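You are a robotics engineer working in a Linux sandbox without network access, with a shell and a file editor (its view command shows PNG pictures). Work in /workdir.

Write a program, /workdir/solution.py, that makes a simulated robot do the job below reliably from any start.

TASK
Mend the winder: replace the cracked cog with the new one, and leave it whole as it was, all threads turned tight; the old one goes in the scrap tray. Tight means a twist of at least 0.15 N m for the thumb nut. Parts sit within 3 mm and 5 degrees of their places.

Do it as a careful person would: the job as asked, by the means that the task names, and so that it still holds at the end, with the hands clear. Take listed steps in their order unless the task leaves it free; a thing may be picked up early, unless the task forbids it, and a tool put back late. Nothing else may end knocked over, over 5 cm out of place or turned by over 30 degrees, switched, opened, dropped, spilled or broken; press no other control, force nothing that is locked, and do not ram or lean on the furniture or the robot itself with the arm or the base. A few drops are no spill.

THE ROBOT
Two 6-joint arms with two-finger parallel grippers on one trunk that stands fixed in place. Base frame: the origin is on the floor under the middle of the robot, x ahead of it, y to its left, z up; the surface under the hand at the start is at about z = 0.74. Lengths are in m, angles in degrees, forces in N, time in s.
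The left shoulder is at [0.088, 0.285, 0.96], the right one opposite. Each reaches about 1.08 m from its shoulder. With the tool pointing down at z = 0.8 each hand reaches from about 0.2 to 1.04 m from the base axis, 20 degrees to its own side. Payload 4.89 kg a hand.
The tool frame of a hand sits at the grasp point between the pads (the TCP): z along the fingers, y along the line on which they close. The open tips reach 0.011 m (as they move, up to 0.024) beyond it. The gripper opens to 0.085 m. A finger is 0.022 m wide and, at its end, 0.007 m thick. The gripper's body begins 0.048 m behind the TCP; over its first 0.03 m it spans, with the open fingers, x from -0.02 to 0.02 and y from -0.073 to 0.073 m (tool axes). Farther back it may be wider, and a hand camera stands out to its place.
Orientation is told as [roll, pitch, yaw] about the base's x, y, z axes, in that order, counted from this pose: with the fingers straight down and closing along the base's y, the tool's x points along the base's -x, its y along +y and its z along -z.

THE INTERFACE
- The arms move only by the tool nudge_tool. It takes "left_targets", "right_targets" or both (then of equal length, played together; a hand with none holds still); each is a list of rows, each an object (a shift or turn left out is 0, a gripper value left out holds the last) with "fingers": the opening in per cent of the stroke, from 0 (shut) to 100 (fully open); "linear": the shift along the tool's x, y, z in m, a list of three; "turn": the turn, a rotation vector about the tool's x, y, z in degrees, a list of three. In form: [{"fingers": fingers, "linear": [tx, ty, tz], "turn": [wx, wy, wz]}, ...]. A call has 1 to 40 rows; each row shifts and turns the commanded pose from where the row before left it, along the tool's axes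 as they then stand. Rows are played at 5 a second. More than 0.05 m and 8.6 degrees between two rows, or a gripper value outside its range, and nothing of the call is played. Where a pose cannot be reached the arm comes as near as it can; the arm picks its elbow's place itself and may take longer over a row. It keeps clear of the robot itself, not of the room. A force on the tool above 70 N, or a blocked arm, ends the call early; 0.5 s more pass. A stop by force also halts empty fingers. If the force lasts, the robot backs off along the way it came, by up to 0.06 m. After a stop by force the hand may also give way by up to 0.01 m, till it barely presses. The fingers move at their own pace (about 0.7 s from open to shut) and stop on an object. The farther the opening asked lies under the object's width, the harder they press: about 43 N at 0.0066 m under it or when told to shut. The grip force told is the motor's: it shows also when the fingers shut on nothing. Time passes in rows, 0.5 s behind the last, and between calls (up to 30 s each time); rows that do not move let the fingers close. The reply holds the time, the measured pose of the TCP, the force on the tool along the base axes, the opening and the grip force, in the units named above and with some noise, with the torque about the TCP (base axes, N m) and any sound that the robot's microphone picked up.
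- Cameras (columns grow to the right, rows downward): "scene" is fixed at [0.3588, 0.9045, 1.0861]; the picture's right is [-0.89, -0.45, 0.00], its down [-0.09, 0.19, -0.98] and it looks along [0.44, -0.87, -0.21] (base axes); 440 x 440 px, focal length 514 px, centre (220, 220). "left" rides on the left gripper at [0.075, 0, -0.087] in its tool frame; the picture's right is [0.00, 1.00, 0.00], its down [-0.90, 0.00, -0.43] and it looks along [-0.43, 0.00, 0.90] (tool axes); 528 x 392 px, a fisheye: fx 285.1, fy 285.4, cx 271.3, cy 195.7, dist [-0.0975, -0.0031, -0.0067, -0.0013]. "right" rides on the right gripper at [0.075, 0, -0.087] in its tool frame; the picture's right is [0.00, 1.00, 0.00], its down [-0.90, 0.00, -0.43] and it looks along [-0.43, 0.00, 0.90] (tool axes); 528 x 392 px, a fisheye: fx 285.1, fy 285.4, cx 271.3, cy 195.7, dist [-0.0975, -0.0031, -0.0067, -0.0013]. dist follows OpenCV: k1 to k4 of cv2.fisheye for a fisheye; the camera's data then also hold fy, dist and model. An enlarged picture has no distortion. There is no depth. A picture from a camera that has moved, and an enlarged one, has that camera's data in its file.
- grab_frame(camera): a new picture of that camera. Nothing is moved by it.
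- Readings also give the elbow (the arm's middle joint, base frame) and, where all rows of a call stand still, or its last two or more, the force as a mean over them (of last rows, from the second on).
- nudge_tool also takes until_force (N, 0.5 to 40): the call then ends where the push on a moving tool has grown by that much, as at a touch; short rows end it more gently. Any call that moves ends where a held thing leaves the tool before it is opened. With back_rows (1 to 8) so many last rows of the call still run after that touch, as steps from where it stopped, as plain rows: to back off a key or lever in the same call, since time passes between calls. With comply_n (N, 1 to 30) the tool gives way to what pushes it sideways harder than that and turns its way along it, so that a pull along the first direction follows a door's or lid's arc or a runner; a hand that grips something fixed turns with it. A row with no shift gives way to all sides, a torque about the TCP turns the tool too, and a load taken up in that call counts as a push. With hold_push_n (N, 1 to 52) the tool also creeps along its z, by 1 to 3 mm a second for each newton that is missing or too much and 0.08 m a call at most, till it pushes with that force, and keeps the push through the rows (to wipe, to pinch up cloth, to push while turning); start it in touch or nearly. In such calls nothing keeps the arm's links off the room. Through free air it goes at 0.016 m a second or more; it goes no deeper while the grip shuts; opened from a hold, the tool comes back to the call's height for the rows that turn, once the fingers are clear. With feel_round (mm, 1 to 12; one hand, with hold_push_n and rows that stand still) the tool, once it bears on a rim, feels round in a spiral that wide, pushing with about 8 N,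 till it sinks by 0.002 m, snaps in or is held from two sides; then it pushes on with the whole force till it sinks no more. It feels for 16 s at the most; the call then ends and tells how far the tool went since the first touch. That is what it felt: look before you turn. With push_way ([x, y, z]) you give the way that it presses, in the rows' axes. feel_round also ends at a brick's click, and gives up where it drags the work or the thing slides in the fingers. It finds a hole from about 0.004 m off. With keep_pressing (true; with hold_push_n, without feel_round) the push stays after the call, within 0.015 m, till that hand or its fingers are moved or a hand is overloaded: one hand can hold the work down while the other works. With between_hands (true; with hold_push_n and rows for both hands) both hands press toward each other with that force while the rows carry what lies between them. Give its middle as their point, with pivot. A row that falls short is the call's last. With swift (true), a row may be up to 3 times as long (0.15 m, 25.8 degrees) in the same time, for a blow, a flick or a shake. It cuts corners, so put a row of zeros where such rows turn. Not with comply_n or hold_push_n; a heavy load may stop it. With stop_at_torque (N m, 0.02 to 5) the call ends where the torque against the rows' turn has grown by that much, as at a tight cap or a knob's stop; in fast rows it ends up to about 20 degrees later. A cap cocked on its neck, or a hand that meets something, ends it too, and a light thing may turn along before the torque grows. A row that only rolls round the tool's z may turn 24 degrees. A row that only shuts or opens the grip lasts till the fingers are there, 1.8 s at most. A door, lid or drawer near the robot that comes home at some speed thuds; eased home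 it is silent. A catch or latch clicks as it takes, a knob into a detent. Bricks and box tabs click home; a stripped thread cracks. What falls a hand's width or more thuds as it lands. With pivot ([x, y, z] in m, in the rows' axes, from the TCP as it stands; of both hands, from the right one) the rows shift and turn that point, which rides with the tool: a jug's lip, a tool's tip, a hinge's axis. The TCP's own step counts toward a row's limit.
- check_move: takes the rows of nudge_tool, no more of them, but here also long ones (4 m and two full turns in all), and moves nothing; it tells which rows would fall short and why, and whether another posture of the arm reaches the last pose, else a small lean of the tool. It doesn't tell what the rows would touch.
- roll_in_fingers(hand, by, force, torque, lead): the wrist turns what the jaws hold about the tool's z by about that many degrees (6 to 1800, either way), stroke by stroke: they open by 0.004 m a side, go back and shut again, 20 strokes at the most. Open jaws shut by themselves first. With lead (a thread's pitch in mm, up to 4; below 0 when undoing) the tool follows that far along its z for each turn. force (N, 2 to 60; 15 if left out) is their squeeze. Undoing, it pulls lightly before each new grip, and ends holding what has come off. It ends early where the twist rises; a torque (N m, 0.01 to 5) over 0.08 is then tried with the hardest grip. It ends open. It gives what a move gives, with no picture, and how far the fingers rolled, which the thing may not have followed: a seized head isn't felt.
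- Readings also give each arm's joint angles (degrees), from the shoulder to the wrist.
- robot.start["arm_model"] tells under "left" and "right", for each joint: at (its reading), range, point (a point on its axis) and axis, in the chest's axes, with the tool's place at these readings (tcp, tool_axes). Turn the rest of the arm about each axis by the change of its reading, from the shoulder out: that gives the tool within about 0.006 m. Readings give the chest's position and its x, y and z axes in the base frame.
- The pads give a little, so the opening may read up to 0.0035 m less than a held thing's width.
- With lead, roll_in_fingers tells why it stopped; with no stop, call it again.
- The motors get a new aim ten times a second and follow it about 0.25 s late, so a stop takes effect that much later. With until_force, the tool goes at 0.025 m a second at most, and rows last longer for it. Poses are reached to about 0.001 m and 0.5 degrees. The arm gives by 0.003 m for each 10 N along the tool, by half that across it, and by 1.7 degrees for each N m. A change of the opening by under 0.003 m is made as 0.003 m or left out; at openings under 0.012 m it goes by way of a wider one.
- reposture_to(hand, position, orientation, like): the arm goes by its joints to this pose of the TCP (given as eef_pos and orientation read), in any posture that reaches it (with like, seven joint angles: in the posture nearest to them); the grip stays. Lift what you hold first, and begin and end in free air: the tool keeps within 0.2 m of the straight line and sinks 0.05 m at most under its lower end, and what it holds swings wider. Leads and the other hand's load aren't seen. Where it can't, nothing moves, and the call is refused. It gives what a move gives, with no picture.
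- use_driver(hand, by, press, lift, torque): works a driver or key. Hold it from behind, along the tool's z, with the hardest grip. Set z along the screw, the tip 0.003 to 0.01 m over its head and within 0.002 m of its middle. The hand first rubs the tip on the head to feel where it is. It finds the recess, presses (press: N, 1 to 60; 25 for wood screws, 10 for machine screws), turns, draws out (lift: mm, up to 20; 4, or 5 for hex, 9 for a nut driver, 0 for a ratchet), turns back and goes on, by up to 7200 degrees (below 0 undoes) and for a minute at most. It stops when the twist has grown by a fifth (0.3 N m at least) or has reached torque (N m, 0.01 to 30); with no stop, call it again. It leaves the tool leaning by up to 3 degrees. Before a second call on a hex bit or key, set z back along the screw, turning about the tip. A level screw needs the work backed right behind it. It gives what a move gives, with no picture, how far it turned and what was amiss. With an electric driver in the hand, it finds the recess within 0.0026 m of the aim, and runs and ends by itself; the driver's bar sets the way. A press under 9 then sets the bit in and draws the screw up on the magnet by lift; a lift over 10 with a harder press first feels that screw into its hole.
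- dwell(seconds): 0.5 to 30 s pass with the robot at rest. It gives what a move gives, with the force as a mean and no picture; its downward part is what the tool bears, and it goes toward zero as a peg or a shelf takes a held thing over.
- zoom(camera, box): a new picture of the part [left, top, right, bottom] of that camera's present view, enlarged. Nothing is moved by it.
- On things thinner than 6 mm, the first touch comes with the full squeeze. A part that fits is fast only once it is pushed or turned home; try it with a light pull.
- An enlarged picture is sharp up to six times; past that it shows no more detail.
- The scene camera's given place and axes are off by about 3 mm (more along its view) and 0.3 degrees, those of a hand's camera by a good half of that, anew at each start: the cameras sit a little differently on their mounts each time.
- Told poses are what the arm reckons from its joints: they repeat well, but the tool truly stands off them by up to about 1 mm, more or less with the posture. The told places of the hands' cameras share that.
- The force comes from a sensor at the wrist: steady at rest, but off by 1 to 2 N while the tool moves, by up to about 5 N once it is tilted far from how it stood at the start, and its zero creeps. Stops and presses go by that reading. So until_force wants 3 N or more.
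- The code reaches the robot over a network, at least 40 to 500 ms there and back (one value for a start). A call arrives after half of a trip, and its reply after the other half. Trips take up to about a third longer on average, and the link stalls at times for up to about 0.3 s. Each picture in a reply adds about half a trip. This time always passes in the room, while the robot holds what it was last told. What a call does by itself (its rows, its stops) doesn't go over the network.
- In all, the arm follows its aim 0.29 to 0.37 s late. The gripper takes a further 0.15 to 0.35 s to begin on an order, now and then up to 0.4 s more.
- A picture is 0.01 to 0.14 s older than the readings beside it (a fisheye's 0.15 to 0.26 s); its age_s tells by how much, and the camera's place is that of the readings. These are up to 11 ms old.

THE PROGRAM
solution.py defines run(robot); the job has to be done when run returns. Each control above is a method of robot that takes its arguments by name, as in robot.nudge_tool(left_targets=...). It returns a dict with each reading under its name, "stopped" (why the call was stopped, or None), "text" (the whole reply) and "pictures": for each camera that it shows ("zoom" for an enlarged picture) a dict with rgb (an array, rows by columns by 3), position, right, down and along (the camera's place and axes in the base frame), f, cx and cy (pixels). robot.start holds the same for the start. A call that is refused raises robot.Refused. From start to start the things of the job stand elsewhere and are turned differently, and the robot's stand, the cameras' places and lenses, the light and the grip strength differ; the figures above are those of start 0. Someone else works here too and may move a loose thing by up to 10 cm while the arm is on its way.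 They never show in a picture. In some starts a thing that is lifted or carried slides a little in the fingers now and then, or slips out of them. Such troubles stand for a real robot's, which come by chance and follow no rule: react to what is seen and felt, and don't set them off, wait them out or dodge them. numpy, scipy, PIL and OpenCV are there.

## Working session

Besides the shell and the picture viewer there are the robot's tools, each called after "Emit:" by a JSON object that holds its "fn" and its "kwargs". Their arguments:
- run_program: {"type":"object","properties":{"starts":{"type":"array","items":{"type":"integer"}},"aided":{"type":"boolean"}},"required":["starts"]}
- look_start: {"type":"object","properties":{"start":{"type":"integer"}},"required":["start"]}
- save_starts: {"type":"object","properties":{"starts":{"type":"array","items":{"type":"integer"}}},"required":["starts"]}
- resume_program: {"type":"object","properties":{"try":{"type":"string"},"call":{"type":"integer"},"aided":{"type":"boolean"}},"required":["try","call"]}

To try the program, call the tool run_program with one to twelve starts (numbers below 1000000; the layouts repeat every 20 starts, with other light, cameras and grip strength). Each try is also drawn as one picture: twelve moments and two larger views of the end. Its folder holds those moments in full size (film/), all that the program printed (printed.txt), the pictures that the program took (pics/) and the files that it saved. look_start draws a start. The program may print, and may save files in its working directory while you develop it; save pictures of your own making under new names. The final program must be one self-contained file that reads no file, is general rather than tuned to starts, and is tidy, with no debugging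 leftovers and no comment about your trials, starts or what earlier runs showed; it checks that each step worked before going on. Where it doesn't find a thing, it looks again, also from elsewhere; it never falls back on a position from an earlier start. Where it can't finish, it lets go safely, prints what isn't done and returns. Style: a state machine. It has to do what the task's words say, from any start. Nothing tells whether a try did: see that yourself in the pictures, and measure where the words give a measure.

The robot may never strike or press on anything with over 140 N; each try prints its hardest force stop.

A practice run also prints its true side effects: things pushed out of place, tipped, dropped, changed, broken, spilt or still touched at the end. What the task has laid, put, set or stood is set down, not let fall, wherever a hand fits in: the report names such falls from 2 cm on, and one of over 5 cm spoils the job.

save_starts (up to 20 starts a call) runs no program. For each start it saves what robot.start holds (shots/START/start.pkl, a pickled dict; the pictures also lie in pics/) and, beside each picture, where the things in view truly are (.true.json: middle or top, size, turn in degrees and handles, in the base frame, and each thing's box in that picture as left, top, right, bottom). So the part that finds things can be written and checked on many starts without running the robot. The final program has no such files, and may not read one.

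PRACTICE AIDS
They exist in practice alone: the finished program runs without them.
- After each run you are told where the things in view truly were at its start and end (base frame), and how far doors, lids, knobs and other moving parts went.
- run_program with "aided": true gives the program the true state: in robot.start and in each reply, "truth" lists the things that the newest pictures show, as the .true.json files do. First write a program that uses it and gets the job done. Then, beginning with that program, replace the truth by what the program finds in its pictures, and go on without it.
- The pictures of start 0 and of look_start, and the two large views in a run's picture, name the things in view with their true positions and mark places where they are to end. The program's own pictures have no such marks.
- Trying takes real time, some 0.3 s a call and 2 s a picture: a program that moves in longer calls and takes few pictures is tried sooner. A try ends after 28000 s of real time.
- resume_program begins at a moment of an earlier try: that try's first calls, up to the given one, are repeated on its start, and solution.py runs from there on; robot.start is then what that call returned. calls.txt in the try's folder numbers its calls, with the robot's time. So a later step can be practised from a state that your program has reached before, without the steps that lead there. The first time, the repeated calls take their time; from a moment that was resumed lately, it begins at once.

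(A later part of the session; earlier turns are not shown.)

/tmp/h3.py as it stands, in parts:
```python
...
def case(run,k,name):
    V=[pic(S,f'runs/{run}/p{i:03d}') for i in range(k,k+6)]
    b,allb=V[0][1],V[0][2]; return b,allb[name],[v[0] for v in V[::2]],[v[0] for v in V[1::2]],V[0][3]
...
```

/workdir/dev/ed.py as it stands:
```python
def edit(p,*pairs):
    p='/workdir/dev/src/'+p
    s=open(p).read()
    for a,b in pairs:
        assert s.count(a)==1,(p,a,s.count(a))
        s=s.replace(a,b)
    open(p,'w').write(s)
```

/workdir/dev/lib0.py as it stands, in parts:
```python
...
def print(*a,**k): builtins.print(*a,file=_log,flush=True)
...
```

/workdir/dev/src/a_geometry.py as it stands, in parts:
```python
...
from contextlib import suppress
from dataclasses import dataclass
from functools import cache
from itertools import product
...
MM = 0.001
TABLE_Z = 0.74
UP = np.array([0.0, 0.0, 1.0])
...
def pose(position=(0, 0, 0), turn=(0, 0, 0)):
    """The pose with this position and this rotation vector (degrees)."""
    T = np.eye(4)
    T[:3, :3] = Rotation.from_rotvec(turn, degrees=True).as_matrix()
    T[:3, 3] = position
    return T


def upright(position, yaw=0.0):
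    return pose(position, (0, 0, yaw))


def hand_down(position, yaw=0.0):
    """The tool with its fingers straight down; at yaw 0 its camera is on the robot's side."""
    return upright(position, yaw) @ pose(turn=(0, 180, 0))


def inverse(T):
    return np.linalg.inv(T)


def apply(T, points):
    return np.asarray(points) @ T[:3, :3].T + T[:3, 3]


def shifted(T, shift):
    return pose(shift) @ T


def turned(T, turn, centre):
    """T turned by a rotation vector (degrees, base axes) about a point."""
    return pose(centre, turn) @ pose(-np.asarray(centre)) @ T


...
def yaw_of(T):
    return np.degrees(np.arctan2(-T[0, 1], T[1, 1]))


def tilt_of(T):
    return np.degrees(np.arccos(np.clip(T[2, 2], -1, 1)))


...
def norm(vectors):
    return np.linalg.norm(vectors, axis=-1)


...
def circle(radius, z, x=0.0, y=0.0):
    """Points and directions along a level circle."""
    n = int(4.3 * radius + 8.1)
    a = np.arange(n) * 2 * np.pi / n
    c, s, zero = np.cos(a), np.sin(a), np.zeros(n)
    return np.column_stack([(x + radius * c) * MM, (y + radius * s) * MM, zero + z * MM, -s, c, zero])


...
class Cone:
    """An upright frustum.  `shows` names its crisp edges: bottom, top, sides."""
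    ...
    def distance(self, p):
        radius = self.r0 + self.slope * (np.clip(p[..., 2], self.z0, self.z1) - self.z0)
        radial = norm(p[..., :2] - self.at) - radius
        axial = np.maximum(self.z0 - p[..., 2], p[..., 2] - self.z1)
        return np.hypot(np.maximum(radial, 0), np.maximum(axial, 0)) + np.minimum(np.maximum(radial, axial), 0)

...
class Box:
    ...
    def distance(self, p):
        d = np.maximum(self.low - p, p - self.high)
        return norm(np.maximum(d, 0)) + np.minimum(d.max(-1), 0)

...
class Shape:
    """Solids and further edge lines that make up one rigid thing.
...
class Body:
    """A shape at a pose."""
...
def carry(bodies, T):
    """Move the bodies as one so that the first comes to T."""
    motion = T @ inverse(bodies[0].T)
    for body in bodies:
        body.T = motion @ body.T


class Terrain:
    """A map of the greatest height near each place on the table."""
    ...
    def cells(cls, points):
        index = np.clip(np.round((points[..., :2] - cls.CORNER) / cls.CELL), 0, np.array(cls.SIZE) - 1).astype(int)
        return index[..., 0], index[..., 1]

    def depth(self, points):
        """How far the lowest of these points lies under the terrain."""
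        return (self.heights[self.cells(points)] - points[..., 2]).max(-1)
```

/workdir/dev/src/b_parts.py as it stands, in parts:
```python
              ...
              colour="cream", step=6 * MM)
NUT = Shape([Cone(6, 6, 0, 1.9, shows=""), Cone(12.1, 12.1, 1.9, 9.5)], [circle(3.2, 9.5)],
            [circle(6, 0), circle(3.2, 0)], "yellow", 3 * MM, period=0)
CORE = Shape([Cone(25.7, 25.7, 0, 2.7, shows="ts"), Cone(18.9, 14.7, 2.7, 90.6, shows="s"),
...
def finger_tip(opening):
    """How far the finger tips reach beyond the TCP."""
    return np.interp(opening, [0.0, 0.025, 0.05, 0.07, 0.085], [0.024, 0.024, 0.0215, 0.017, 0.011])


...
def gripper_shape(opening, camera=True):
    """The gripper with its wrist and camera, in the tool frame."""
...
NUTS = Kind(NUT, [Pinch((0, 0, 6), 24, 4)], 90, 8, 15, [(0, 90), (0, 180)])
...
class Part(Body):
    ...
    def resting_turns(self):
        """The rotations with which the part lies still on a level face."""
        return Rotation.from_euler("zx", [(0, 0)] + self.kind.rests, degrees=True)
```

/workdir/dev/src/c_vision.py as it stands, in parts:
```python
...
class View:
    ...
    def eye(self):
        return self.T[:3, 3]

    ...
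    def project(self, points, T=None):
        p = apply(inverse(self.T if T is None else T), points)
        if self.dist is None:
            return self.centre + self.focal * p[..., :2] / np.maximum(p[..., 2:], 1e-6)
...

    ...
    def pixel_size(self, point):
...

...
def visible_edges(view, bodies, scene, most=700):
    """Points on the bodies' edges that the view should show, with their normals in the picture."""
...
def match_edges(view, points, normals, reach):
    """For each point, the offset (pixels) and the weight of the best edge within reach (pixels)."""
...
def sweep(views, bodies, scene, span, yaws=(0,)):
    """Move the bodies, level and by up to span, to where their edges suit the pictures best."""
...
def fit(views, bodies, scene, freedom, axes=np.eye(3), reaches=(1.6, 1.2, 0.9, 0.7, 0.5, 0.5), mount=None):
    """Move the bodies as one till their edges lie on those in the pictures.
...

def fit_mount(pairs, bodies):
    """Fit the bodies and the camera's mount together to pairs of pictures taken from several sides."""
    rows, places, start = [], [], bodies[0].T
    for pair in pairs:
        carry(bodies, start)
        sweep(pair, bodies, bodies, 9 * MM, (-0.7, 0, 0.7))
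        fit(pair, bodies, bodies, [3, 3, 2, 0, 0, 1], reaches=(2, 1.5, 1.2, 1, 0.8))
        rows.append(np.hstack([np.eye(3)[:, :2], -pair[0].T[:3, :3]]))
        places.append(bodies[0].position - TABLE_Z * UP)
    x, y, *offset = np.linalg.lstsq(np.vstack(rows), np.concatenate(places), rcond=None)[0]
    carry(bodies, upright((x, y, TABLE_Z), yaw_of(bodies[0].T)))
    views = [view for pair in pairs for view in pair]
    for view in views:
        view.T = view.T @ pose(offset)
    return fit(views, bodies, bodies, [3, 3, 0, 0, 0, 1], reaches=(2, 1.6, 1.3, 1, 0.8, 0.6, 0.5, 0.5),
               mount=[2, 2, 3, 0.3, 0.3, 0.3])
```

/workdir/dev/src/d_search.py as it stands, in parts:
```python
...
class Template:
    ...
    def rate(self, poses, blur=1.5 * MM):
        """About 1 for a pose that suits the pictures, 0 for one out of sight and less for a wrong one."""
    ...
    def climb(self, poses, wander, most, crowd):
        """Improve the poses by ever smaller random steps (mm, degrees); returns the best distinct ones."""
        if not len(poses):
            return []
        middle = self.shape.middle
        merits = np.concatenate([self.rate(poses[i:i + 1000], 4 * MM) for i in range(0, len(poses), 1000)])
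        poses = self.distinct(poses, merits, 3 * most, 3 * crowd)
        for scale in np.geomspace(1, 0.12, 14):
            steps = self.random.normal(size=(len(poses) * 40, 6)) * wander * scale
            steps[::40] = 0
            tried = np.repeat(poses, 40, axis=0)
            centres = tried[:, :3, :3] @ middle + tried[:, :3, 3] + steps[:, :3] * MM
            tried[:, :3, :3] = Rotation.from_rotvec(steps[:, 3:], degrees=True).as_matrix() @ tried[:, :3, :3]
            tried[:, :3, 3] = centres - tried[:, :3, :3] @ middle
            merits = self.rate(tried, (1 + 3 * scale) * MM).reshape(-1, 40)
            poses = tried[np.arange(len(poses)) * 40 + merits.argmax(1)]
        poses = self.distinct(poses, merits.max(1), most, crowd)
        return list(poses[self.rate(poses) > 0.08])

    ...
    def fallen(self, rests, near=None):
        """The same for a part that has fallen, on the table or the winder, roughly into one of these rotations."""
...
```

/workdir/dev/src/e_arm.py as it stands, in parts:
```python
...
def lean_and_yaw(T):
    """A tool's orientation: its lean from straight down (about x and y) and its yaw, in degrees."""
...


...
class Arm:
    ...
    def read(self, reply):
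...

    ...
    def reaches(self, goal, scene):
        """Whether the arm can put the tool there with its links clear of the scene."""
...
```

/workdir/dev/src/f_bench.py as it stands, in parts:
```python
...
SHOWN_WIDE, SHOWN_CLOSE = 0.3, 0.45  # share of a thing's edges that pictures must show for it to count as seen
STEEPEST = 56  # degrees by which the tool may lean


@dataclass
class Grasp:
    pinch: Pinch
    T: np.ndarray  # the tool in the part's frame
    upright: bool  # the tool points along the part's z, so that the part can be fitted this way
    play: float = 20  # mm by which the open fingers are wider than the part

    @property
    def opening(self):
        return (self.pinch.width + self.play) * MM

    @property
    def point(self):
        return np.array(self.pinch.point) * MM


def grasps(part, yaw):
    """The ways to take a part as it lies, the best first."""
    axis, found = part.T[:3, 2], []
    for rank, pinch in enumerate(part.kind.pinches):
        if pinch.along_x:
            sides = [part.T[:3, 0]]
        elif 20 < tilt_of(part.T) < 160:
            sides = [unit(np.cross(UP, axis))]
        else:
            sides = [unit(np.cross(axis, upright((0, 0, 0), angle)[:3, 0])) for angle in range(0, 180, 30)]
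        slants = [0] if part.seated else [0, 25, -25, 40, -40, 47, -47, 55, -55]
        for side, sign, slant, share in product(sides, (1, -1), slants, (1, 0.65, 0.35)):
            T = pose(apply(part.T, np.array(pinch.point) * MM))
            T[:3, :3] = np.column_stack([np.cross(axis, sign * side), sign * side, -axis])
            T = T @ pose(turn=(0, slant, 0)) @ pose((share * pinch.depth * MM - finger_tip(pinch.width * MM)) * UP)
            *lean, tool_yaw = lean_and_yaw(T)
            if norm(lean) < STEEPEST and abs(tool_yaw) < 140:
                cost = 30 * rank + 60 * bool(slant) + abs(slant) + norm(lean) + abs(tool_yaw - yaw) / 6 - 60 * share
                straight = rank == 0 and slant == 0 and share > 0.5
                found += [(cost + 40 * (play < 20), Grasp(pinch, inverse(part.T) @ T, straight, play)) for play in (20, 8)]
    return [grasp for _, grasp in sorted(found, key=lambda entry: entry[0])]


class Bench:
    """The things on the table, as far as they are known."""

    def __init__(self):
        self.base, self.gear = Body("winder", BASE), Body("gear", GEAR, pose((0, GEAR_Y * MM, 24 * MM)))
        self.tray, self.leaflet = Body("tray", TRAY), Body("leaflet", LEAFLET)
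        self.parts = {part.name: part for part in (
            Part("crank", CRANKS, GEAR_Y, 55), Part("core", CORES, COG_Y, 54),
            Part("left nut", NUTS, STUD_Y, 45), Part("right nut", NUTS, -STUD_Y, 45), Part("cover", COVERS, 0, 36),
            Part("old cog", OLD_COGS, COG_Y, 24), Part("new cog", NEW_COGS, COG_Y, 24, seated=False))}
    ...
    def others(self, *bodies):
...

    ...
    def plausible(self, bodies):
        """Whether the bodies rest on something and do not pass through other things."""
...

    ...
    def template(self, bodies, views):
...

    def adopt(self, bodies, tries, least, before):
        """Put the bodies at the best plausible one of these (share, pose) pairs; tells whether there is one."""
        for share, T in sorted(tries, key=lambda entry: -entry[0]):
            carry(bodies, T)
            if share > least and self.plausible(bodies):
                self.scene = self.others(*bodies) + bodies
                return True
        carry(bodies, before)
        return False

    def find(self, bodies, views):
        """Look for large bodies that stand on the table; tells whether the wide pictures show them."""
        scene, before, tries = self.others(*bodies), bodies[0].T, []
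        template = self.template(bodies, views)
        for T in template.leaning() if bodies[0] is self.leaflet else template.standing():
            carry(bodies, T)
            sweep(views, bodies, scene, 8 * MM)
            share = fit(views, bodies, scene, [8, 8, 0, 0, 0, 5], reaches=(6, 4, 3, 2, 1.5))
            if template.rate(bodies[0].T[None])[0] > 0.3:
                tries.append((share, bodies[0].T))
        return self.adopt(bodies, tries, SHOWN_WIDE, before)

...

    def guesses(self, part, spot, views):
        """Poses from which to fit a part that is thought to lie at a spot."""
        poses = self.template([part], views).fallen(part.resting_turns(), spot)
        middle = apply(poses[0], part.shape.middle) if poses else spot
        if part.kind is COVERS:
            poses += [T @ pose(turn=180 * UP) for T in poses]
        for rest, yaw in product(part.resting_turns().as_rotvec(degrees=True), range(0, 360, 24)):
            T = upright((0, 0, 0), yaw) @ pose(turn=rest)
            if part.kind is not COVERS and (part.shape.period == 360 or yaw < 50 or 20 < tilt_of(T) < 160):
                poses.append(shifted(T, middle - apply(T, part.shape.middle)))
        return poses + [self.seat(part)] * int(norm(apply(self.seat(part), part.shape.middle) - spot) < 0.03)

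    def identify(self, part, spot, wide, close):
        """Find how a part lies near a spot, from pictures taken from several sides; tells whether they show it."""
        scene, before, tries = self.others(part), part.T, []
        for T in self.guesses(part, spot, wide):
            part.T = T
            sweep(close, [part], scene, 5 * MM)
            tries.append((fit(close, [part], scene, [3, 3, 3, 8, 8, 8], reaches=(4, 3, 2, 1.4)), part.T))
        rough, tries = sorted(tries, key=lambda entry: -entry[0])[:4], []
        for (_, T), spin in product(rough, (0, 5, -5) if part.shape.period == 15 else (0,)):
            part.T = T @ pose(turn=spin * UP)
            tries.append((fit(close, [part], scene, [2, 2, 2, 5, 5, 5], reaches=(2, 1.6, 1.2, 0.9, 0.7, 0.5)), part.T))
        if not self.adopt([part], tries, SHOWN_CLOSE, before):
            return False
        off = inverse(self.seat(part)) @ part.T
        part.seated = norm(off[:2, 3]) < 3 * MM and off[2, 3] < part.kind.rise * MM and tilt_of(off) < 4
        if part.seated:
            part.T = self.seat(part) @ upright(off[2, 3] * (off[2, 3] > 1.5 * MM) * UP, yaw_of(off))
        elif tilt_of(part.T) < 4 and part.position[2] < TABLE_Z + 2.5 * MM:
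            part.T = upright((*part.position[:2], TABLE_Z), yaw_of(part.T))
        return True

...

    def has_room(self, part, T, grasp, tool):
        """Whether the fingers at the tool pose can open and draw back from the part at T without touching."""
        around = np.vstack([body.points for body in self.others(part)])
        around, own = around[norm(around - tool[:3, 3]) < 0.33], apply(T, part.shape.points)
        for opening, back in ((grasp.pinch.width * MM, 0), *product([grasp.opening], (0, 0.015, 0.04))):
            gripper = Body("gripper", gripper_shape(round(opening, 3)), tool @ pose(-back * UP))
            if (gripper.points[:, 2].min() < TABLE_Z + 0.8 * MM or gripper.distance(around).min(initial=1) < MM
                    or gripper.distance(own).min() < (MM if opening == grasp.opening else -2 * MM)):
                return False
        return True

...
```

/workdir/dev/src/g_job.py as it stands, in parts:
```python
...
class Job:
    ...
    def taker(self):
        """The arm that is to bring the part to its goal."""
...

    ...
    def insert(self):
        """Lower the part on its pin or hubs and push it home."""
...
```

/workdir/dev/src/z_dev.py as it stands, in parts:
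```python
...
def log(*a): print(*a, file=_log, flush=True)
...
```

View /tmp/m.png

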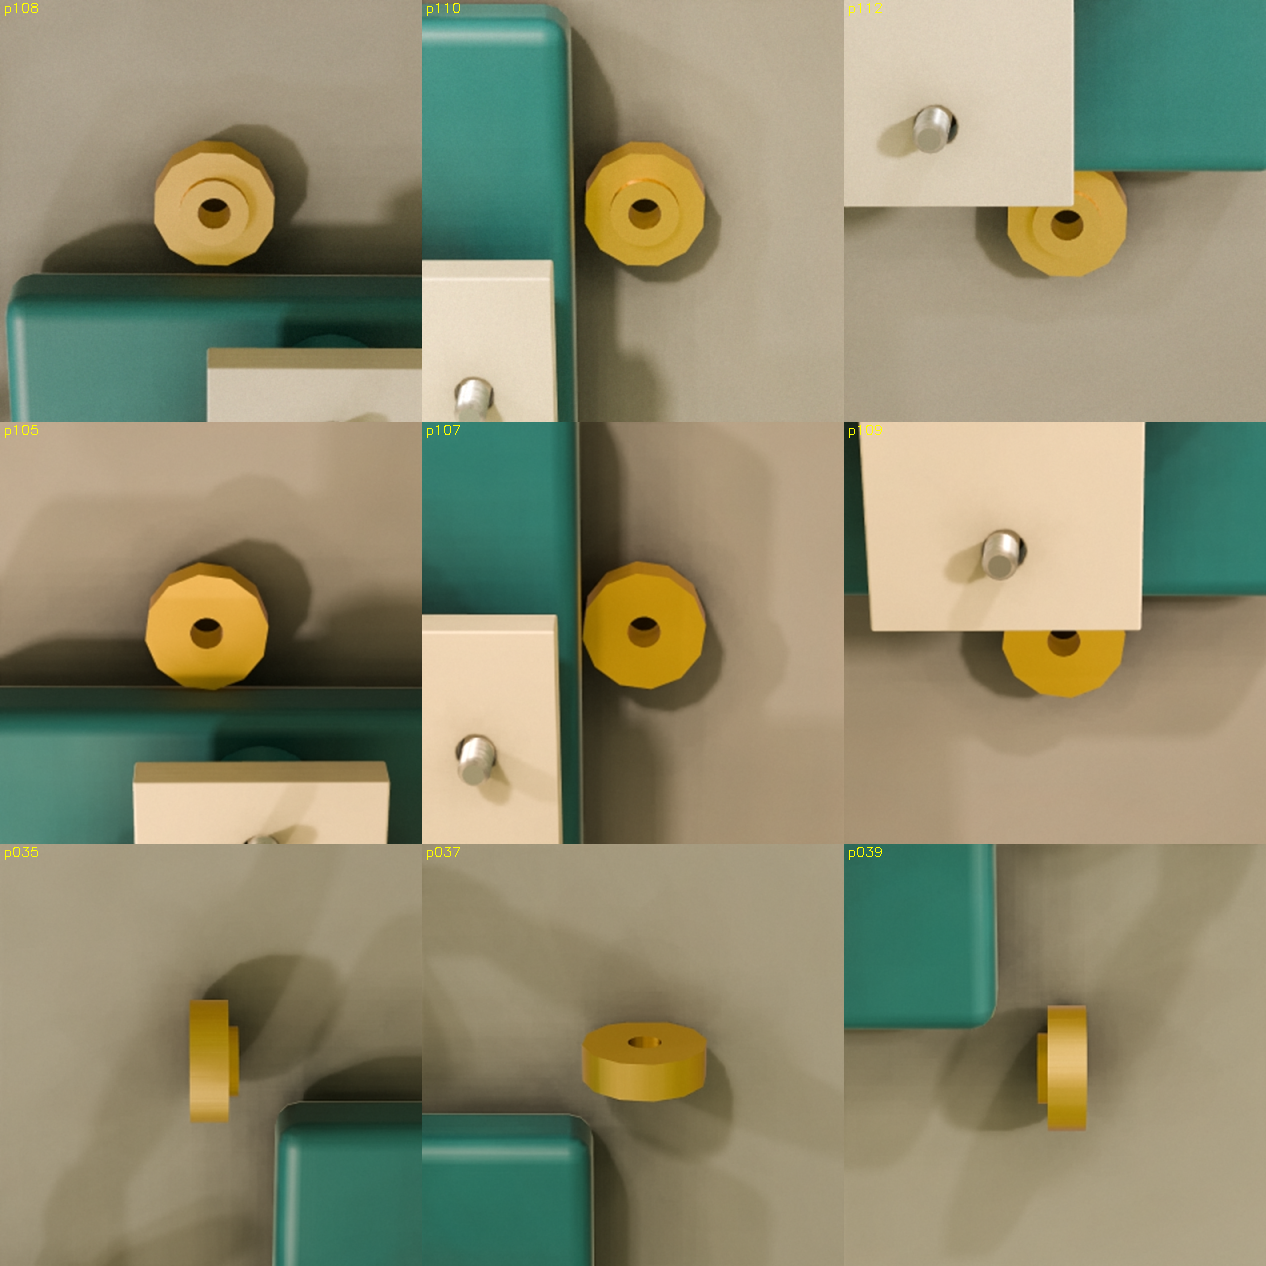

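```bash
cd /workdir; cp -r dev/src dev/src_v2; cat > /tmp/e.py <<'E'
import sys; sys.path.insert(0,'dev'); from ed import edit
edit('b_parts.py',('''NUT = Shape([Cone(6, 6, 0, 1.9, shows=""), Cone(12.1, 12.1, 1.9, 9.5)], [circle(3.2, 9.5)],
            [circle(6, 0), circle(3.2, 0)], "yellow", 3 * MM, period=0)''',
'''NUT = Shape([Cone(7, 7, 0, 1.9, shows=""), Cone(12.1, 12.1, 1.9, 9.5)], [circle(3.2, 9.5)],
            [circle(7, 0), circle(7, 1.9), circle(3.2, 0)], "yellow", 3 * MM, period=0)'''))
edit('c_vision.py',('''def fit_mount(pairs, bodies):''','''def evidence(views, body, scene):
    """By how many edge points the pictures, each on its own, speak for the body's pose; and the share shown."""
    T, shown, count = body.T, 0, 0
    for view in views:
        points = len(visible_edges(view, [body], scene)[0])
        shown += points * fit([view], [body], scene, [0.7, 0.7, 0, 0, 0, 0], reaches=(1.2, 0.8, 0.5))
        count += points
        body.T = T
    return shown - 0.3 * count, shown / max(count, 30)


def fit_mount(pairs, bodies):'''))
edit('d_search.py',('''            tried[:, :3, 3] = centres - tried[:, :3, :3] @ middle
''','''            tried[:, :3, 3] = centres - tried[:, :3, :3] @ middle
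            lowest = (tried[:, 2, :3] @ self.swatches[:, :3].T).min(1)
            tried[:, 2, 3] = np.maximum(tried[:, 2, 3], TABLE_Z - lowest)
'''))
edit('f_bench.py',
('''    upright: bool  # the tool points along the part's z, so that the part can be fitted this way
    play: float = 20  # mm by which the open fingers are wider than the part
''','''    upright: bool  # the tool points along the part's z, so that the part can be fitted this way
    play: float  # mm by which the open fingers are wider than the part

    @property
    def slant(self):
        return 180 - tilt_of(self.T)
'''),
('''        slants = [0] if part.seated else [0, 25, -25, 40, -40, 47, -47, 55, -55]
        for side, sign, slant, share in product(sides, (1, -1), slants, (1, 0.65, 0.35)):
            T = pose(apply(part.T, np.array(pinch.point) * MM))
            T[:3, :3] = np.column_stack([np.cross(axis, sign * side), sign * side, -axis])
            T = T @ pose(turn=(0, slant, 0)) @ pose((share * pinch.depth * MM - finger_tip(pinch.width * MM)) * UP)
            *lean, tool_yaw = lean_and_yaw(T)
            if norm(lean) < STEEPEST and abs(tool_yaw) < 140:
                cost = 30 * rank + 60 * bool(slant) + abs(slant) + norm(lean) + abs(tool_yaw - yaw) / 6 - 60 * share
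                straight = rank == 0 and slant == 0 and share > 0.5
                found += [(cost + 40 * (play < 20), Grasp(pinch, inverse(part.T) @ T, straight, play)) for play in (20, 8)]
    return [grasp for _, grasp in sorted(found, key=lambda entry: entry[0])]
''','''        for side, sign, slant in product(sides, (1, -1), [0] if part.seated else SLANTS):
            T = pose(apply(part.T, np.array(pinch.point) * MM))
            T[:3, :3] = np.column_stack([np.cross(axis, sign * side), sign * side, -axis])
            T = T @ pose(turn=(0, slant, 0))
            *lean, tool_yaw = lean_and_yaw(T)
            if norm(lean) > STEEPEST or abs(tool_yaw) > 140:
                continue
            moves = bool(slant) + (abs(slant) > STEEPEST) + (abs(slant) > 90 + STEEPEST)
            cost = 30 * rank + 120 * moves + norm(lean) + (abs(slant) + abs(tool_yaw - yaw)) / 6
            for share, aside, play in product((1, 0.65, 0.35, 0), (0, 4, -4, 8, -8), (20, 8)):
                shift = (aside * MM, 0, share * pinch.depth * MM - finger_tip(pinch.width * MM))
                grasp = Grasp(pinch, inverse(part.T) @ T @ pose(shift), rank == slant == aside == 0 < share - 0.5, play)
                found.append((cost - 60 * share + 5 * abs(aside) - 3 * play, grasp))
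    return [grasp for _, grasp in sorted(found, key=lambda entry: entry[0])]
'''),
('''STEEPEST = 56  # degrees by which the tool may lean
''','''STEEPEST = 56  # degrees by which the tool may lean
SLANTS = [0, 180] + [sign * slant for slant in (25, 40, 47, 55, 75, 90, 110, 130, 140, 155) for sign in (1, -1)]
'''),
('''    def adopt(self, bodies, tries, least, before):
        """Put the bodies at the best plausible one of these (share, pose) pairs; tells whether there is one."""
        for share, T in sorted(tries, key=lambda entry: -entry[0]):
            carry(bodies, T)
            if share > least and self.plausible(bodies):
''','''    def adopt(self, bodies, tries, before):
        """Put the bodies at the best plausible one of these (merit, pose) pairs; tells whether there is one."""
        for _, T in sorted(tries, key=lambda entry: -entry[0]):
            carry(bodies, T)
            if self.plausible(bodies):
'''),
('''            if template.rate(bodies[0].T[None])[0] > 0.3:
                tries.append((share, bodies[0].T))
        return self.adopt(bodies, tries, SHOWN_WIDE, before)''','''            if share > SHOWN_WIDE and template.rate(bodies[0].T[None])[0] > 0.3:
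                tries.append((share, bodies[0].T))
        return self.adopt(bodies, tries, before)'''),
('''    def guesses(self, part, spot, views):
        """Poses from which to fit a part that is thought to lie at a spot."""
        poses = self.template([part], views).fallen(part.resting_turns(), spot)
''','''    def guesses(self, part, spot, template):
        """Poses from which to fit a part that is thought to lie at a spot."""
        poses, terrain = template.fallen(part.resting_turns(), spot), Terrain(self.others(part), 0)
'''),
('''                poses.append(shifted(T, middle - apply(T, part.shape.middle)))
''','''                T = shifted(T, middle - apply(T, part.shape.middle))
                sunk = TABLE_Z - apply(T, part.shape.points)[:, 2].min()
                poses.append(shifted(T, max(sunk, min(terrain.depth(apply(T, part.shape.points)), 0)) * UP))
'''),
('''        scene, before, tries = self.others(part), part.T, []
        for T in self.guesses(part, spot, wide):
            part.T = T
            sweep(close, [part], scene, 5 * MM)
            tries.append((fit(close, [part], scene, [3, 3, 3, 8, 8, 8], reaches=(4, 3, 2, 1.4)), part.T))
        rough, tries = sorted(tries, key=lambda entry: -entry[0])[:4], []
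        for (_, T), spin in product(rough, (0, 5, -5) if part.shape.period == 15 else (0,)):
            part.T = T @ pose(turn=spin * UP)
            tries.append((fit(close, [part], scene, [2, 2, 2, 5, 5, 5], reaches=(2, 1.6, 1.2, 0.9, 0.7, 0.5)), part.T))
        if not self.adopt([part], tries, SHOWN_CLOSE, before):
            return False
''','''        scene, before, template, rough, tries = self.others(part), part.T, self.template([part], wide), [], []
        reach = min(part.shape.radius / MM / 5, 7)
        for T in self.guesses(part, spot, template):
            part.T = T
            sweep(close, [part], scene, 5 * MM)
            share = fit(close, [part], scene, 3 * [reach] + 3 * [15], reaches=np.geomspace(reach, 1.5, int(reach) + 2))
            rough.append((share + 0.3 * template.rate(part.T[None])[0], part.T))
        for _, T in sorted(rough, key=lambda entry: -entry[0])[:4]:
            for turn in LOOKALIKES.get(part.shape.period, [(0, 0, 0)]):
                part.T = T @ turned(np.eye(4), turn, part.shape.middle)
                fit(close, [part], scene, [2, 2, 2, 5, 5, 5], reaches=(3, 2, 1.6, 1.2, 0.9, 0.7, 0.5))
                merit, share = evidence(close, part, scene)
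                if share > SHOWN_CLOSE and template.rate(part.T[None])[0] > 0.1:
                    tries.append((merit, part.T))
        if not self.adopt([part], tries, before):
            return False
'''),
('''SLANTS = [0, 180]''','''LOOKALIKES = {0: [(0, 0, 0), (180, 0, 0)], 15: [(0, 0, 0), (0, 0, 5), (0, 0, -5)]}  # turns to try, by a shape's period
SLANTS = [0, 180]'''))
s=open('dev/src/f_bench.py').read()
i=s.index('    def has_room(')
s=s[:i]+'''    def obstacles(self, part):
        return np.vstack([body.points for body in self.others(part)])

    def grasp(self, arm, part, upright_only=False):
        """The best way in which this arm can take the part, or None."""
        around = self.obstacles(part)
        for grasp in grasps(part, -90 if part.seated and part.kind is NUTS else part.kind.yaw):
            tool = part.T @ grasp.T
            if (grasp.upright or not upright_only) and has_room(tool, grasp, part.points, around) and all(
                    arm.reaches(T, self.others(part)) for T in (tool, shifted(tool, 0.08 * UP))):
                return grasp
        return None

    def can_stand(self, arm, grasp, T):
        """Whether the arm can let go of the held part at this pose, or a few mm above it."""
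        tool = T @ inverse(arm.in_hand)
        lift = max(TABLE_Z + MM - apply(tool, gripper_shape(round(grasp.pinch.width * MM, 3)).points)[:, 2].min(), 0)
        tool, own = shifted(tool, lift * UP), apply(T, arm.held.shape.points) + lift * UP
        return lift < 8 * MM and has_room(tool, grasp, own, self.obstacles(arm.held)) and all(
            arm.reaches(shifted(tool, height * UP), self.scene) for height in (0, 0.08))

    def tray_place(self, arm, grasp):
        """The pose in which this arm can put the held part in the tray, or None."""
        places = (shifted(T, apply(self.tray.T, 4 * MM * UP)) for _, T in stances(arm))
        return next((T for T in places if self.can_stand(arm, grasp, T)), None)

    def helps(self, taker, part, T, grasp):
        """Whether the arm `taker` could take the part at T upright, or at least better than by this grasp."""
        part = copy(part)
        part.T, scene, self.scene = T, self.scene, [body for body in self.scene if body.name != part.name]
        better = self.grasp(taker, part, tilt_of(T) < 1)
        self.scene = scene
        return better is not None and (better.upright or better.slant < min(grasp.slant, tilt_of(T) - 33))

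    def free_place(self, arm, grasp, wish, taker):
        """A pose on the bare table near `wish` for the held part, where the arm `taker` can get it; or None."""
        part, ways = arm.held, stances(arm)
        terrain = Terrain(self.others(part), 0.036)
        grid = product(np.arange(-0.18, 0.07, 0.015), np.arange(-0.45, 0.45, 0.015), [0])
        spots = apply(self.base.T, np.array(list(grid)))
        costs = norm((spots - wish)[:, :2]) + 3 * np.maximum(0.1 - self.inland[Terrain.cells(spots)], 0)
        costs, spoilt = costs[:, None] + [cost for cost, _ in ways], np.zeros(len(ways))
        for spot, way in zip(*np.unravel_index(np.argsort(costs, axis=None), costs.shape)):
            T = shifted(ways[way][1], spots[spot])
            footprint = apply(T, part.shape.points[::5]) * [1, 1, 0] + TABLE_Z * UP
            if spoilt[way] < 60 and terrain.depth(footprint) < MM and self.inland[Terrain.cells(footprint)].min() > 0.03:
                if (taker.reaches(hand_down(spots[spot] + 0.13 * UP), []) and self.can_stand(arm, grasp, T)
                        and self.helps(taker, part, T, grasp)):
                    return T
                spoilt[way] += 1
        return None

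'''
s=s.replace('''class Bench:
''','''def has_room(tool, grasp, own, around):
    """Whether the fingers at this pose can open and draw back, clear of the part's and other things' points."""
    around = around[norm(around - tool[:3, 3]) < 0.33]
    for opening, back in ((grasp.pinch.width * MM, 0), *product([grasp.opening], (0, 0.015, 0.04))):
        gripper = Body("gripper", gripper_shape(round(opening, 3)), tool @ pose(-back * UP))
        if (gripper.points[:, 2].min() < TABLE_Z + 0.8 * MM
                or gripper.distance(own).min() < (MM if opening == grasp.opening else -2 * MM)
                or gripper.distance(around).min(initial=1) < MM):
            return False
    return True


def stances(arm):
    """Poses in which the held part can rest at the origin, upright ones first, each with a cost."""
    part, found, yaw_now = arm.held, [], lean_and_yaw(arm.aim)[2]
    level = upright((0, 0, 0), -yaw_of(inverse(arm.in_hand)))
    for tilt, yaw in product({0} | {sign * tilt for _, tilt in part.kind.rests for sign in (1, -1)}, range(0, 360, 30)):
        T = upright((0, 0, 0), yaw_now + yaw) @ pose(turn=(0, tilt, 0)) @ level
        *lean, tool_yaw = lean_and_yaw(T @ inverse(arm.in_hand))
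        if norm(lean) < STEEPEST + 3 and abs(tool_yaw) < 140:
            T = shifted(T, -apply(T, part.shape.points)[:, 2].min() * UP)
            found.append((abs(tilt) / 100 + abs(tool_yaw - yaw_now) / 1000, T))
    return sorted(found, key=lambda entry: entry[0])


class Bench:
''')
open('dev/src/f_bench.py','w').write(s)
edit('a_geometry.py',('from dataclasses import dataclass\n','from copy import copy\nfrom dataclasses import dataclass\n'))
E
python3 /tmp/e.py; python3 dev/build.py
```

```text
1903 lines
```

```bash
cd /workdir; cat > /tmp/e.py <<'E'
import sys; sys.path.insert(0,'dev'); from ed import edit
edit('a_geometry.py',('from copy import copy\n',''))
edit('f_bench.py',('''    def helps(self, taker, part, T, grasp):
        """Whether the arm `taker` could take the part at T upright, or at least better than by this grasp."""
        part = copy(part)
        part.T, scene, self.scene = T, self.scene, [body for body in self.scene if body.name != part.name]
        better = self.grasp(taker, part, tilt_of(T) < 1)
        self.scene = scene
        return better is not None and (better.upright or better.slant < min(grasp.slant, tilt_of(T) - 33))
''','''    def can_take(self, arm, part, T):
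        """Whether the arm could take the part from this pose upright, or so as to turn it a quarter nearer to that."""
        before, part.T = part.T, T
        grasp = self.grasp(arm, part, tilt_of(T) < 1)
        part.T = before
        return grasp is not None and (grasp.upright or grasp.slant < tilt_of(T) - 90 + STEEPEST)
'''),('self.helps(taker, part, T, grasp)','self.can_take(taker, part, T)'))
E
python3 /tmp/e.py; cat > /tmp/h4.py <<'E'
import sys,re,glob; sys.path.insert(0,'/tmp')
from h3 import *
import h3
_ev=evidence; EV=[]
def ev(v,b,s):
    r=_ev(v,b,s); EV.append((round(r[0]),round(float(r[1]),2),round(tilt_of(b.T)))); return r
h3.S['evidence']=ev
cases=[]
for f in sorted(sum([glob.glob(f'runs/{a}/log.txt') for a in sys.argv[3:]],[])):
    seen=set()
    for l in open(f):
        m=re.match(r'\s+identify (.*?) p(\d+),.*spot \[(.*?)\] (True|False).*TRUE \[(.*?)\] yaw (\S+) tilt (\d+)',l)
        if m:
            spot=np.array(m[3].split(),float); tr=np.array(m[5].split(),float)
            key=(m[1],tuple(tr),tuple((spot/25).round()))
            if key not in seen: seen.add(key); cases.append((f.split('/')[1],int(m[2]),m[1],spot,tr,int(m[7])))
for run,k,name,spot,tr,tilt in cases[int(sys.argv[1])::int(sys.argv[2])]:
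    b,p,W,C,d=case(run,k,name); t0=time.process_time(); EV.clear()
    r=b.identify(p,spot*1e-3,W,C); mid=(p.points.min(0)+p.points.max(0))*500
    e=norm((mid-tr)[:2]); ok=(r and e<6 and abs(tilt_of(p.T)-tilt)<5) or (not r and norm((spot-tr)[:2])>40)
    print('ok ' if ok else 'BAD',run,k,name,f'spot off {norm(spot-tr):.0f}',r,f'e {mid-tr} tilt {tilt_of(p.T):.0f}/{tilt} rate {b.template([p],W).rate(p.T[None])[0]:.2f}' if r else '',sorted(set(EV))[::-1][:4],f'{time.process_time()-t0:.0f}s',flush=True)
E
export OMP_NUM_THREADS=1 OPENBLAS_NUM_THREADS=1; (timeout 560 python3 /tmp/h4.py 0 2 '020*' > /tmp/h4a.txt 2>&1 &  timeout 560 python3 /tmp/h4.py 1 2 '020*' > /tmp/h4b.txt 2>&1; wait); cat /tmp/h4a.txt /tmp/h4b.txt | sort -k2,2 -k3,3n
```

```text
ok  020_start1 12 new cog spot off 4 True e [-1.09  0.62  0.  ] tilt 0/0 rate 0.41 [(502, 0.9, 0), (501, 0.9, 0), (500, 0.89, 0), (499, 0.89, 0)] 8s
ok  020_start1 29 core spot off 3 True e [-1.16  0.89  0.5 ] tilt 0/0 rate 0.50 [(413, 0.7, 0), (409, 0.7, 0), (408, 0.7, 0), (405, 0.69, 0)] 9s
ok  020_start1 60 old cog spot off 12 True e [-0.72  1.06 -0.  ] tilt 0/0 rate 0.99 [(458, 0.85, 0), (457, 0.85, 0), (456, 0.84, 0), (452, 0.84, 0)] 9s
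ok  020_start1 84 cover spot off 3 True e [-1.4  -0.22  0.88] tilt 6/5 rate 2.49 [(936, 0.84, 6), (821, 0.77, 6)] 7s
ok  020_start1 107 left nut spot off 4 True e [-1.38  0.4   1.07] tilt 179/180 rate 0.95 [(290, 0.88, 179), (289, 0.88, 179), (286, 0.88, 179), (171, 0.8, 2)] 5s
ok  020_start10 12 new cog spot off 4 True e [-0.06 -0.44  0.  ] tilt 0/0 rate 0.60 [(512, 0.91, 0), (511, 0.91, 0), (331, 0.69, 0), (317, 0.68, 1)] 8s
ok  020_start10 34 left nut spot off 1 True e [ 0.51 -0.    0.6 ] tilt 90/90 rate 0.54 [(194, 0.93, 90), (192, 0.98, 90), (180, 0.81, 90), (132, 0.58, 92)] 5s
ok  020_start11 12 new cog spot off 9 True e [ 0.46 -0.44  0.  ] tilt 0/0 rate 0.68 [(472, 0.86, 0), (468, 0.86, 0), (433, 0.81, 0), (394, 0.77, 0)] 7s
ok  020_start11 61 new cog spot off 2 True e [ 0.27 -0.66 -0.  ] tilt 0/0 rate 0.79 [(451, 0.84, 0), (449, 0.83, 0), (443, 0.83, 0), (442, 0.83, 0)] 8s
ok  020_start11 78 cover spot off 0 True e [-0.49 -0.1   0.91] tilt 0/0 rate 2.34 [(947, 0.86, 0), (797, 0.77, 0)] 11s
ok  020_start11 114 crank spot off 11 True e [-0.03 -0.58  2.2 ] tilt 91/90 rate 0.41 [(325, 0.64, 91), (240, 0.56, 87), (14, 0.32, 9), (-21, 0.28, 6)] 15s
ok  020_start11 120 crank spot off 189 False  [(-41, 0.24, 20), (-48, 0.22, 42), (-52, 0.21, 11), (-70, 0.21, 44)] 16s
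ok  020_start11 135 crank spot off 12 True e [ 0.17 -0.77  2.13] tilt 91/90 rate 0.41 [(305, 0.65, 91), (298, 0.63, 86), (13, 0.31, 6), (-5, 0.29, 3)] 16s
ok  020_start11 141 crank spot off 349 False  [(-65, 0.23, 95), (-121, 0.17, 93), (-137, 0.15, 94), (-149, 0.13, 91)] 11s
ok  020_start11 166 crank spot off 35 True e [ 0.15 -0.89  1.56] tilt 90/90 rate 0.44 [(353, 0.71, 90), (24, 0.33, 8), (22, 0.33, 10), (18, 0.32, 4)] 15s
ok  020_start11 181 crank spot off 392 False  [(-42, 0.26, 95), (-112, 0.17, 90), (-119, 0.17, 83), (-154, 0.13, 88)] 9s
ok  020_start11 187 crank spot off 339 False  [(-100, 0.19, 97), (-138, 0.15, 92), (-145, 0.14, 87), (-150, 0.14, 79)] 9s
ok  020_start11 221 crank spot off 363 False  [(-58, 0.24, 97), (-117, 0.17, 95), (-120, 0.17, 92), (-145, 0.15, 95)] 9s
ok  020_start11 267 crank spot off 317 False  [(53, 0.36, 92), (-121, 0.18, 91), (-162, 0.12, 90), (-167, 0.12, 94)] 8s
ok  020_start11 325 crank spot off 325 False  [(49, 0.35, 92), (-80, 0.21, 91), (-174, 0.11, 91), (-181, 0.11, 84)] 10s
ok  020_start11 341 crank spot off 39 True e [-0.29 -0.7   1.85] tilt 88/90 rate 0.41 [(265, 0.6, 88), (37, 0.34, 10), (15, 0.32, 54), (8, 0.31, 5)] 14s
ok  020_start11 347 crank spot off 588 False  [(-255, 0.02, 115), (-264, 0.01, 92), (-264, 0.0, 91), (-281, 0.01, 87)] 8s
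ok  020_start11 353 crank spot off 523 False  [(-249, 0.01, 85), (-259, 0.02, 97), (-262, 0.01, 75), (-268, 0.0, 90)] 10s
ok  020_start11 384 crank spot off 326 False  [(-90, 0.2, 93), (-115, 0.17, 98), (-118, 0.17, 93), (-125, 0.16, 91)] 9s
ok  020_start11 400 crank spot off 606 False  [(-204, 0.07, 101), (-240, 0.05, 102), (-249, 0.04, 66), (-254, 0.03, 96)] 8s
ok  020_start11 412 crank spot off 661 False  [(-127, 0.16, 94), (-140, 0.15, 82), (-154, 0.14, 93), (-170, 0.12, 89)] 11s
ok  020_start16 12 new cog spot off 449 False  [(-167, 0.12, 97), (-168, 0.11, 97), (-178, 0.1, 96), (-203, 0.04, 23)] 7s
ok  020_start16 18 new cog spot off 3 True e [ 1.1  -0.35  0.  ] tilt 0/0 rate 0.67 [(500, 0.89, 0), (499, 0.89, 0), (498, 0.89, 0), (307, 0.66, 1)] 6s
ok  020_start16 30 crank spot off 10 True e [ 2.7  -0.59  0.  ] tilt 0/0 rate 0.94 [(367, 0.73, 0), (364, 0.73, 0), (85, 0.4, 2), (74, 0.38, 0)] 14s
ok  020_start16 47 core spot off 27 True e [ 2.67 -1.55  4.54] tilt 111/111 rate 0.47 [(318, 0.57, 111), (72, 0.36, 108), (-4, 0.3, 103), (-47, 0.26, 83)] 9s
ok  020_start16 53 core spot off 102 False  [(-5, 0.29, 92), (-12, 0.29, 87), (-15, 0.29, 100), (-23, 0.27, 89)] 9s
ok  020_start16 63 core spot off 14 True e [ 2.7  -1.78  4.66] tilt 111/111 rate 0.45 [(297, 0.55, 111), (294, 0.55, 110), (-18, 0.28, 91), (-29, 0.27, 86)] 8s
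ok  020_start16 79 core spot off 5 True e [ 2.52 -1.6   4.67] tilt 111/111 rate 0.47 [(308, 0.56, 111), (232, 0.5, 110), (-24, 0.28, 101), (-27, 0.27, 97)] 10s
ok  020_start2 12 new cog spot off 4 True e [-0.51 -0.8   0.  ] tilt 0/0 rate 0.47 [(462, 0.85, 0), (455, 0.84, 0), (453, 0.84, 0), (253, 0.6, 1)] 7s
ok  020_start2 29 core spot off 37 True e [ 0.77 -5.04  4.18] tilt 95/95 rate 0.62 [(212, 0.53, 95), (211, 0.53, 95), (126, 0.44, 95), (-15, 0.29, 93)] 7s
ok  020_start2 35 core spot off 30 True e [ 1.65 -4.89  2.74] tilt 95/95 rate 0.63 [(160, 0.48, 95), (156, 0.47, 95), (18, 0.32, 88), (-22, 0.28, 98)] 8s
ok  020_start2 41 core spot off 74 True e [ 0.77 -4.77  3.11] tilt 95/95 rate 0.58 [(265, 0.57, 95), (260, 0.57, 95), (31, 0.35, 99), (22, 0.33, 86)] 7s
ok  020_start2 51 core spot off 8 True e [ 0.99 -5.01  4.04] tilt 95/95 rate 0.65 [(233, 0.55, 95), (225, 0.55, 95), (102, 0.41, 95), (30, 0.33, 87)] 8s
ok  020_start2 75 left nut spot off 5 True e [ 1.3  -0.84 -0.3 ] tilt 0/0 rate 0.81 [(246, 0.95, 1), (245, 0.95, 1), (242, 0.94, 1), (179, 0.62, 179)] 5s
ok  020_start2 92 right nut spot off 2 True e [ 0.43 -1.13 -0.25] tilt 0/0 rate 0.93 [(223, 0.89, 2), (222, 0.89, 2), (220, 0.89, 2), (150, 0.57, 177)] 4s
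ok  020_start2 107 core spot off 1 True e [ 0.12 -0.19  0.5 ] tilt 0/0 rate 0.64 [(347, 0.64, 0), (346, 0.64, 0), (344, 0.64, 0), (343, 0.64, 0)] 7s
ok  020_start2 129 new cog spot off 3 True e [ 1.43 -0.29  0.38] tilt 5/5 rate 0.55 [(471, 0.86, 5), (466, 0.85, 5), (460, 0.84, 5), (441, 0.82, 5)] 8s
ok  020_start2 147 cover spot off 1 True e [ 0.68 -0.71  0.45] tilt 0/0 rate 2.46 [(1069, 0.93, 0), (1067, 0.93, 0), (903, 0.83, 0), (899, 0.83, 0)] 7s
ok  020_start2 176 core spot off 23 True e [ 1.88 -5.69  3.07] tilt 95/95 rate 0.60 [(276, 0.57, 95), (83, 0.38, 86), (23, 0.32, 89), (-9, 0.29, 84)] 9s
ok  020_start6 12 new cog spot off 7 True e [-0.48 -1.13  0.  ] tilt 0/0 rate 0.72 [(501, 0.89, 0), (499, 0.89, 0), (497, 0.89, 0), (317, 0.68, 1)] 8s
ok  020_start6 33 core spot off 3 True e [-0.09 -0.86  0.5 ] tilt 0/0 rate 0.66 [(452, 0.74, 0), (449, 0.74, 0), (445, 0.73, 0), (441, 0.73, 0)] 7s
ok  020_start6 44 left nut spot off 2 True e [ 0.33 -0.51 -0.25] tilt 0/0 rate 0.93 [(229, 0.9, 2), (228, 0.9, 2), (224, 0.9, 2), (157, 0.58, 178)] 4s
ok  020_start6 81 cover spot off 3 True e [-0.44 -0.79  0.85] tilt 13/13 rate 2.50 [(992, 0.87, 13), (843, 0.78, 13), (841, 0.78, 13)] 7s
ok  020_start6 104 left nut spot off 7 True e [-0.39 -0.65 -0.25] tilt 0/0 rate 0.61 [(179, 0.9, 2), (168, 0.87, 2), (138, 0.61, 178), (135, 0.61, 178)] 4s
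BAD 020_start11 126 crank spot off 123 True e [-24.04   1.64  12.43] tilt 30/90 rate 0.43 [(25, 0.64, 30), (13, 0.67, 24), (10, 0.58, 55), (4, 0.37, 43)] 5s
BAD 020_start11 160 crank spot off 17 False  [(34, 0.34, 60), (18, 0.32, 8), (17, 0.32, 5), (6, 0.31, 3)] 17s
```

```bash
cd /workdir; cat > /tmp/h5.py <<'E'
import sys; sys.path.insert(0,'/tmp')
from h3 import *
import h3
def show(v,p,scene,sc=2):
    im=cv2.resize(v.rgb[:,:,::-1],None,fx=sc,fy=sc,interpolation=cv2.INTER_CUBIC).copy()
    P,n=visible_edges(v,[p],scene,most=5000); size=v.pixel_size(p.middle)/MM
    off,w=match_edges(v,P,n,max(.5/size,2)); ok=(w>0)&(abs(off)<max(.35/size,.9))
    for (u,x),k in zip((v.project(P)+.5)*sc-.5,ok): cv2.circle(im,(int(u*16),int(x*16)),20,(0,255,0) if k else (255,0,0),-1,cv2.LINE_AA,4)
    uv=(v.project(p.middle)*sc).astype(int); r=int(p.shape.radius/v.pixel_size(p.middle)*sc)+10
    im=cv2.copyMakeBorder(im,r,r,r,r,0); return cv2.resize(im[uv[1]:uv[1]+2*r,uv[0]:uv[0]+2*r],(640,640))
if __name__=='__main__':
  ims=[]
  for run,k,name,spot in (('020_start2',29,'core',(484.09,46.86,722.6)),('020_start2',107,'core',(542.95,115.16,787.5))):
    b,p,W,C,d=case(run,k,name); b.identify(p,np.array(spot)*1e-3,W,C); T=p.T; row=[]
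    for v in C:
        r=fit([v],[p],b.others(p),[.7,.7,0,0,0,0],reaches=(1.2,.8,.5)); print(r,(p.T-T)[:3,3]*1e3); row.append(show(v,p,b.others(p))); p.T=T
    ims.append(np.hstack(row))
  cv2.imwrite('/tmp/m.png',np.vstack(ims))
E
python3 /tmp/h5.py
```

```text
0.5466666666666666 [-0.3   0.08  0.  ]
0.6121794871794872 [ 0.12 -0.13  0.  ]
0.432258064516129 [0.21 0.02 0.  ]
0.49415204678362573 [-0.36 -0.18  0.  ]
0.7982456140350878 [0.18 0.03 0.  ]
0.6744868035190615 [0.41 0.39 0.  ]
```

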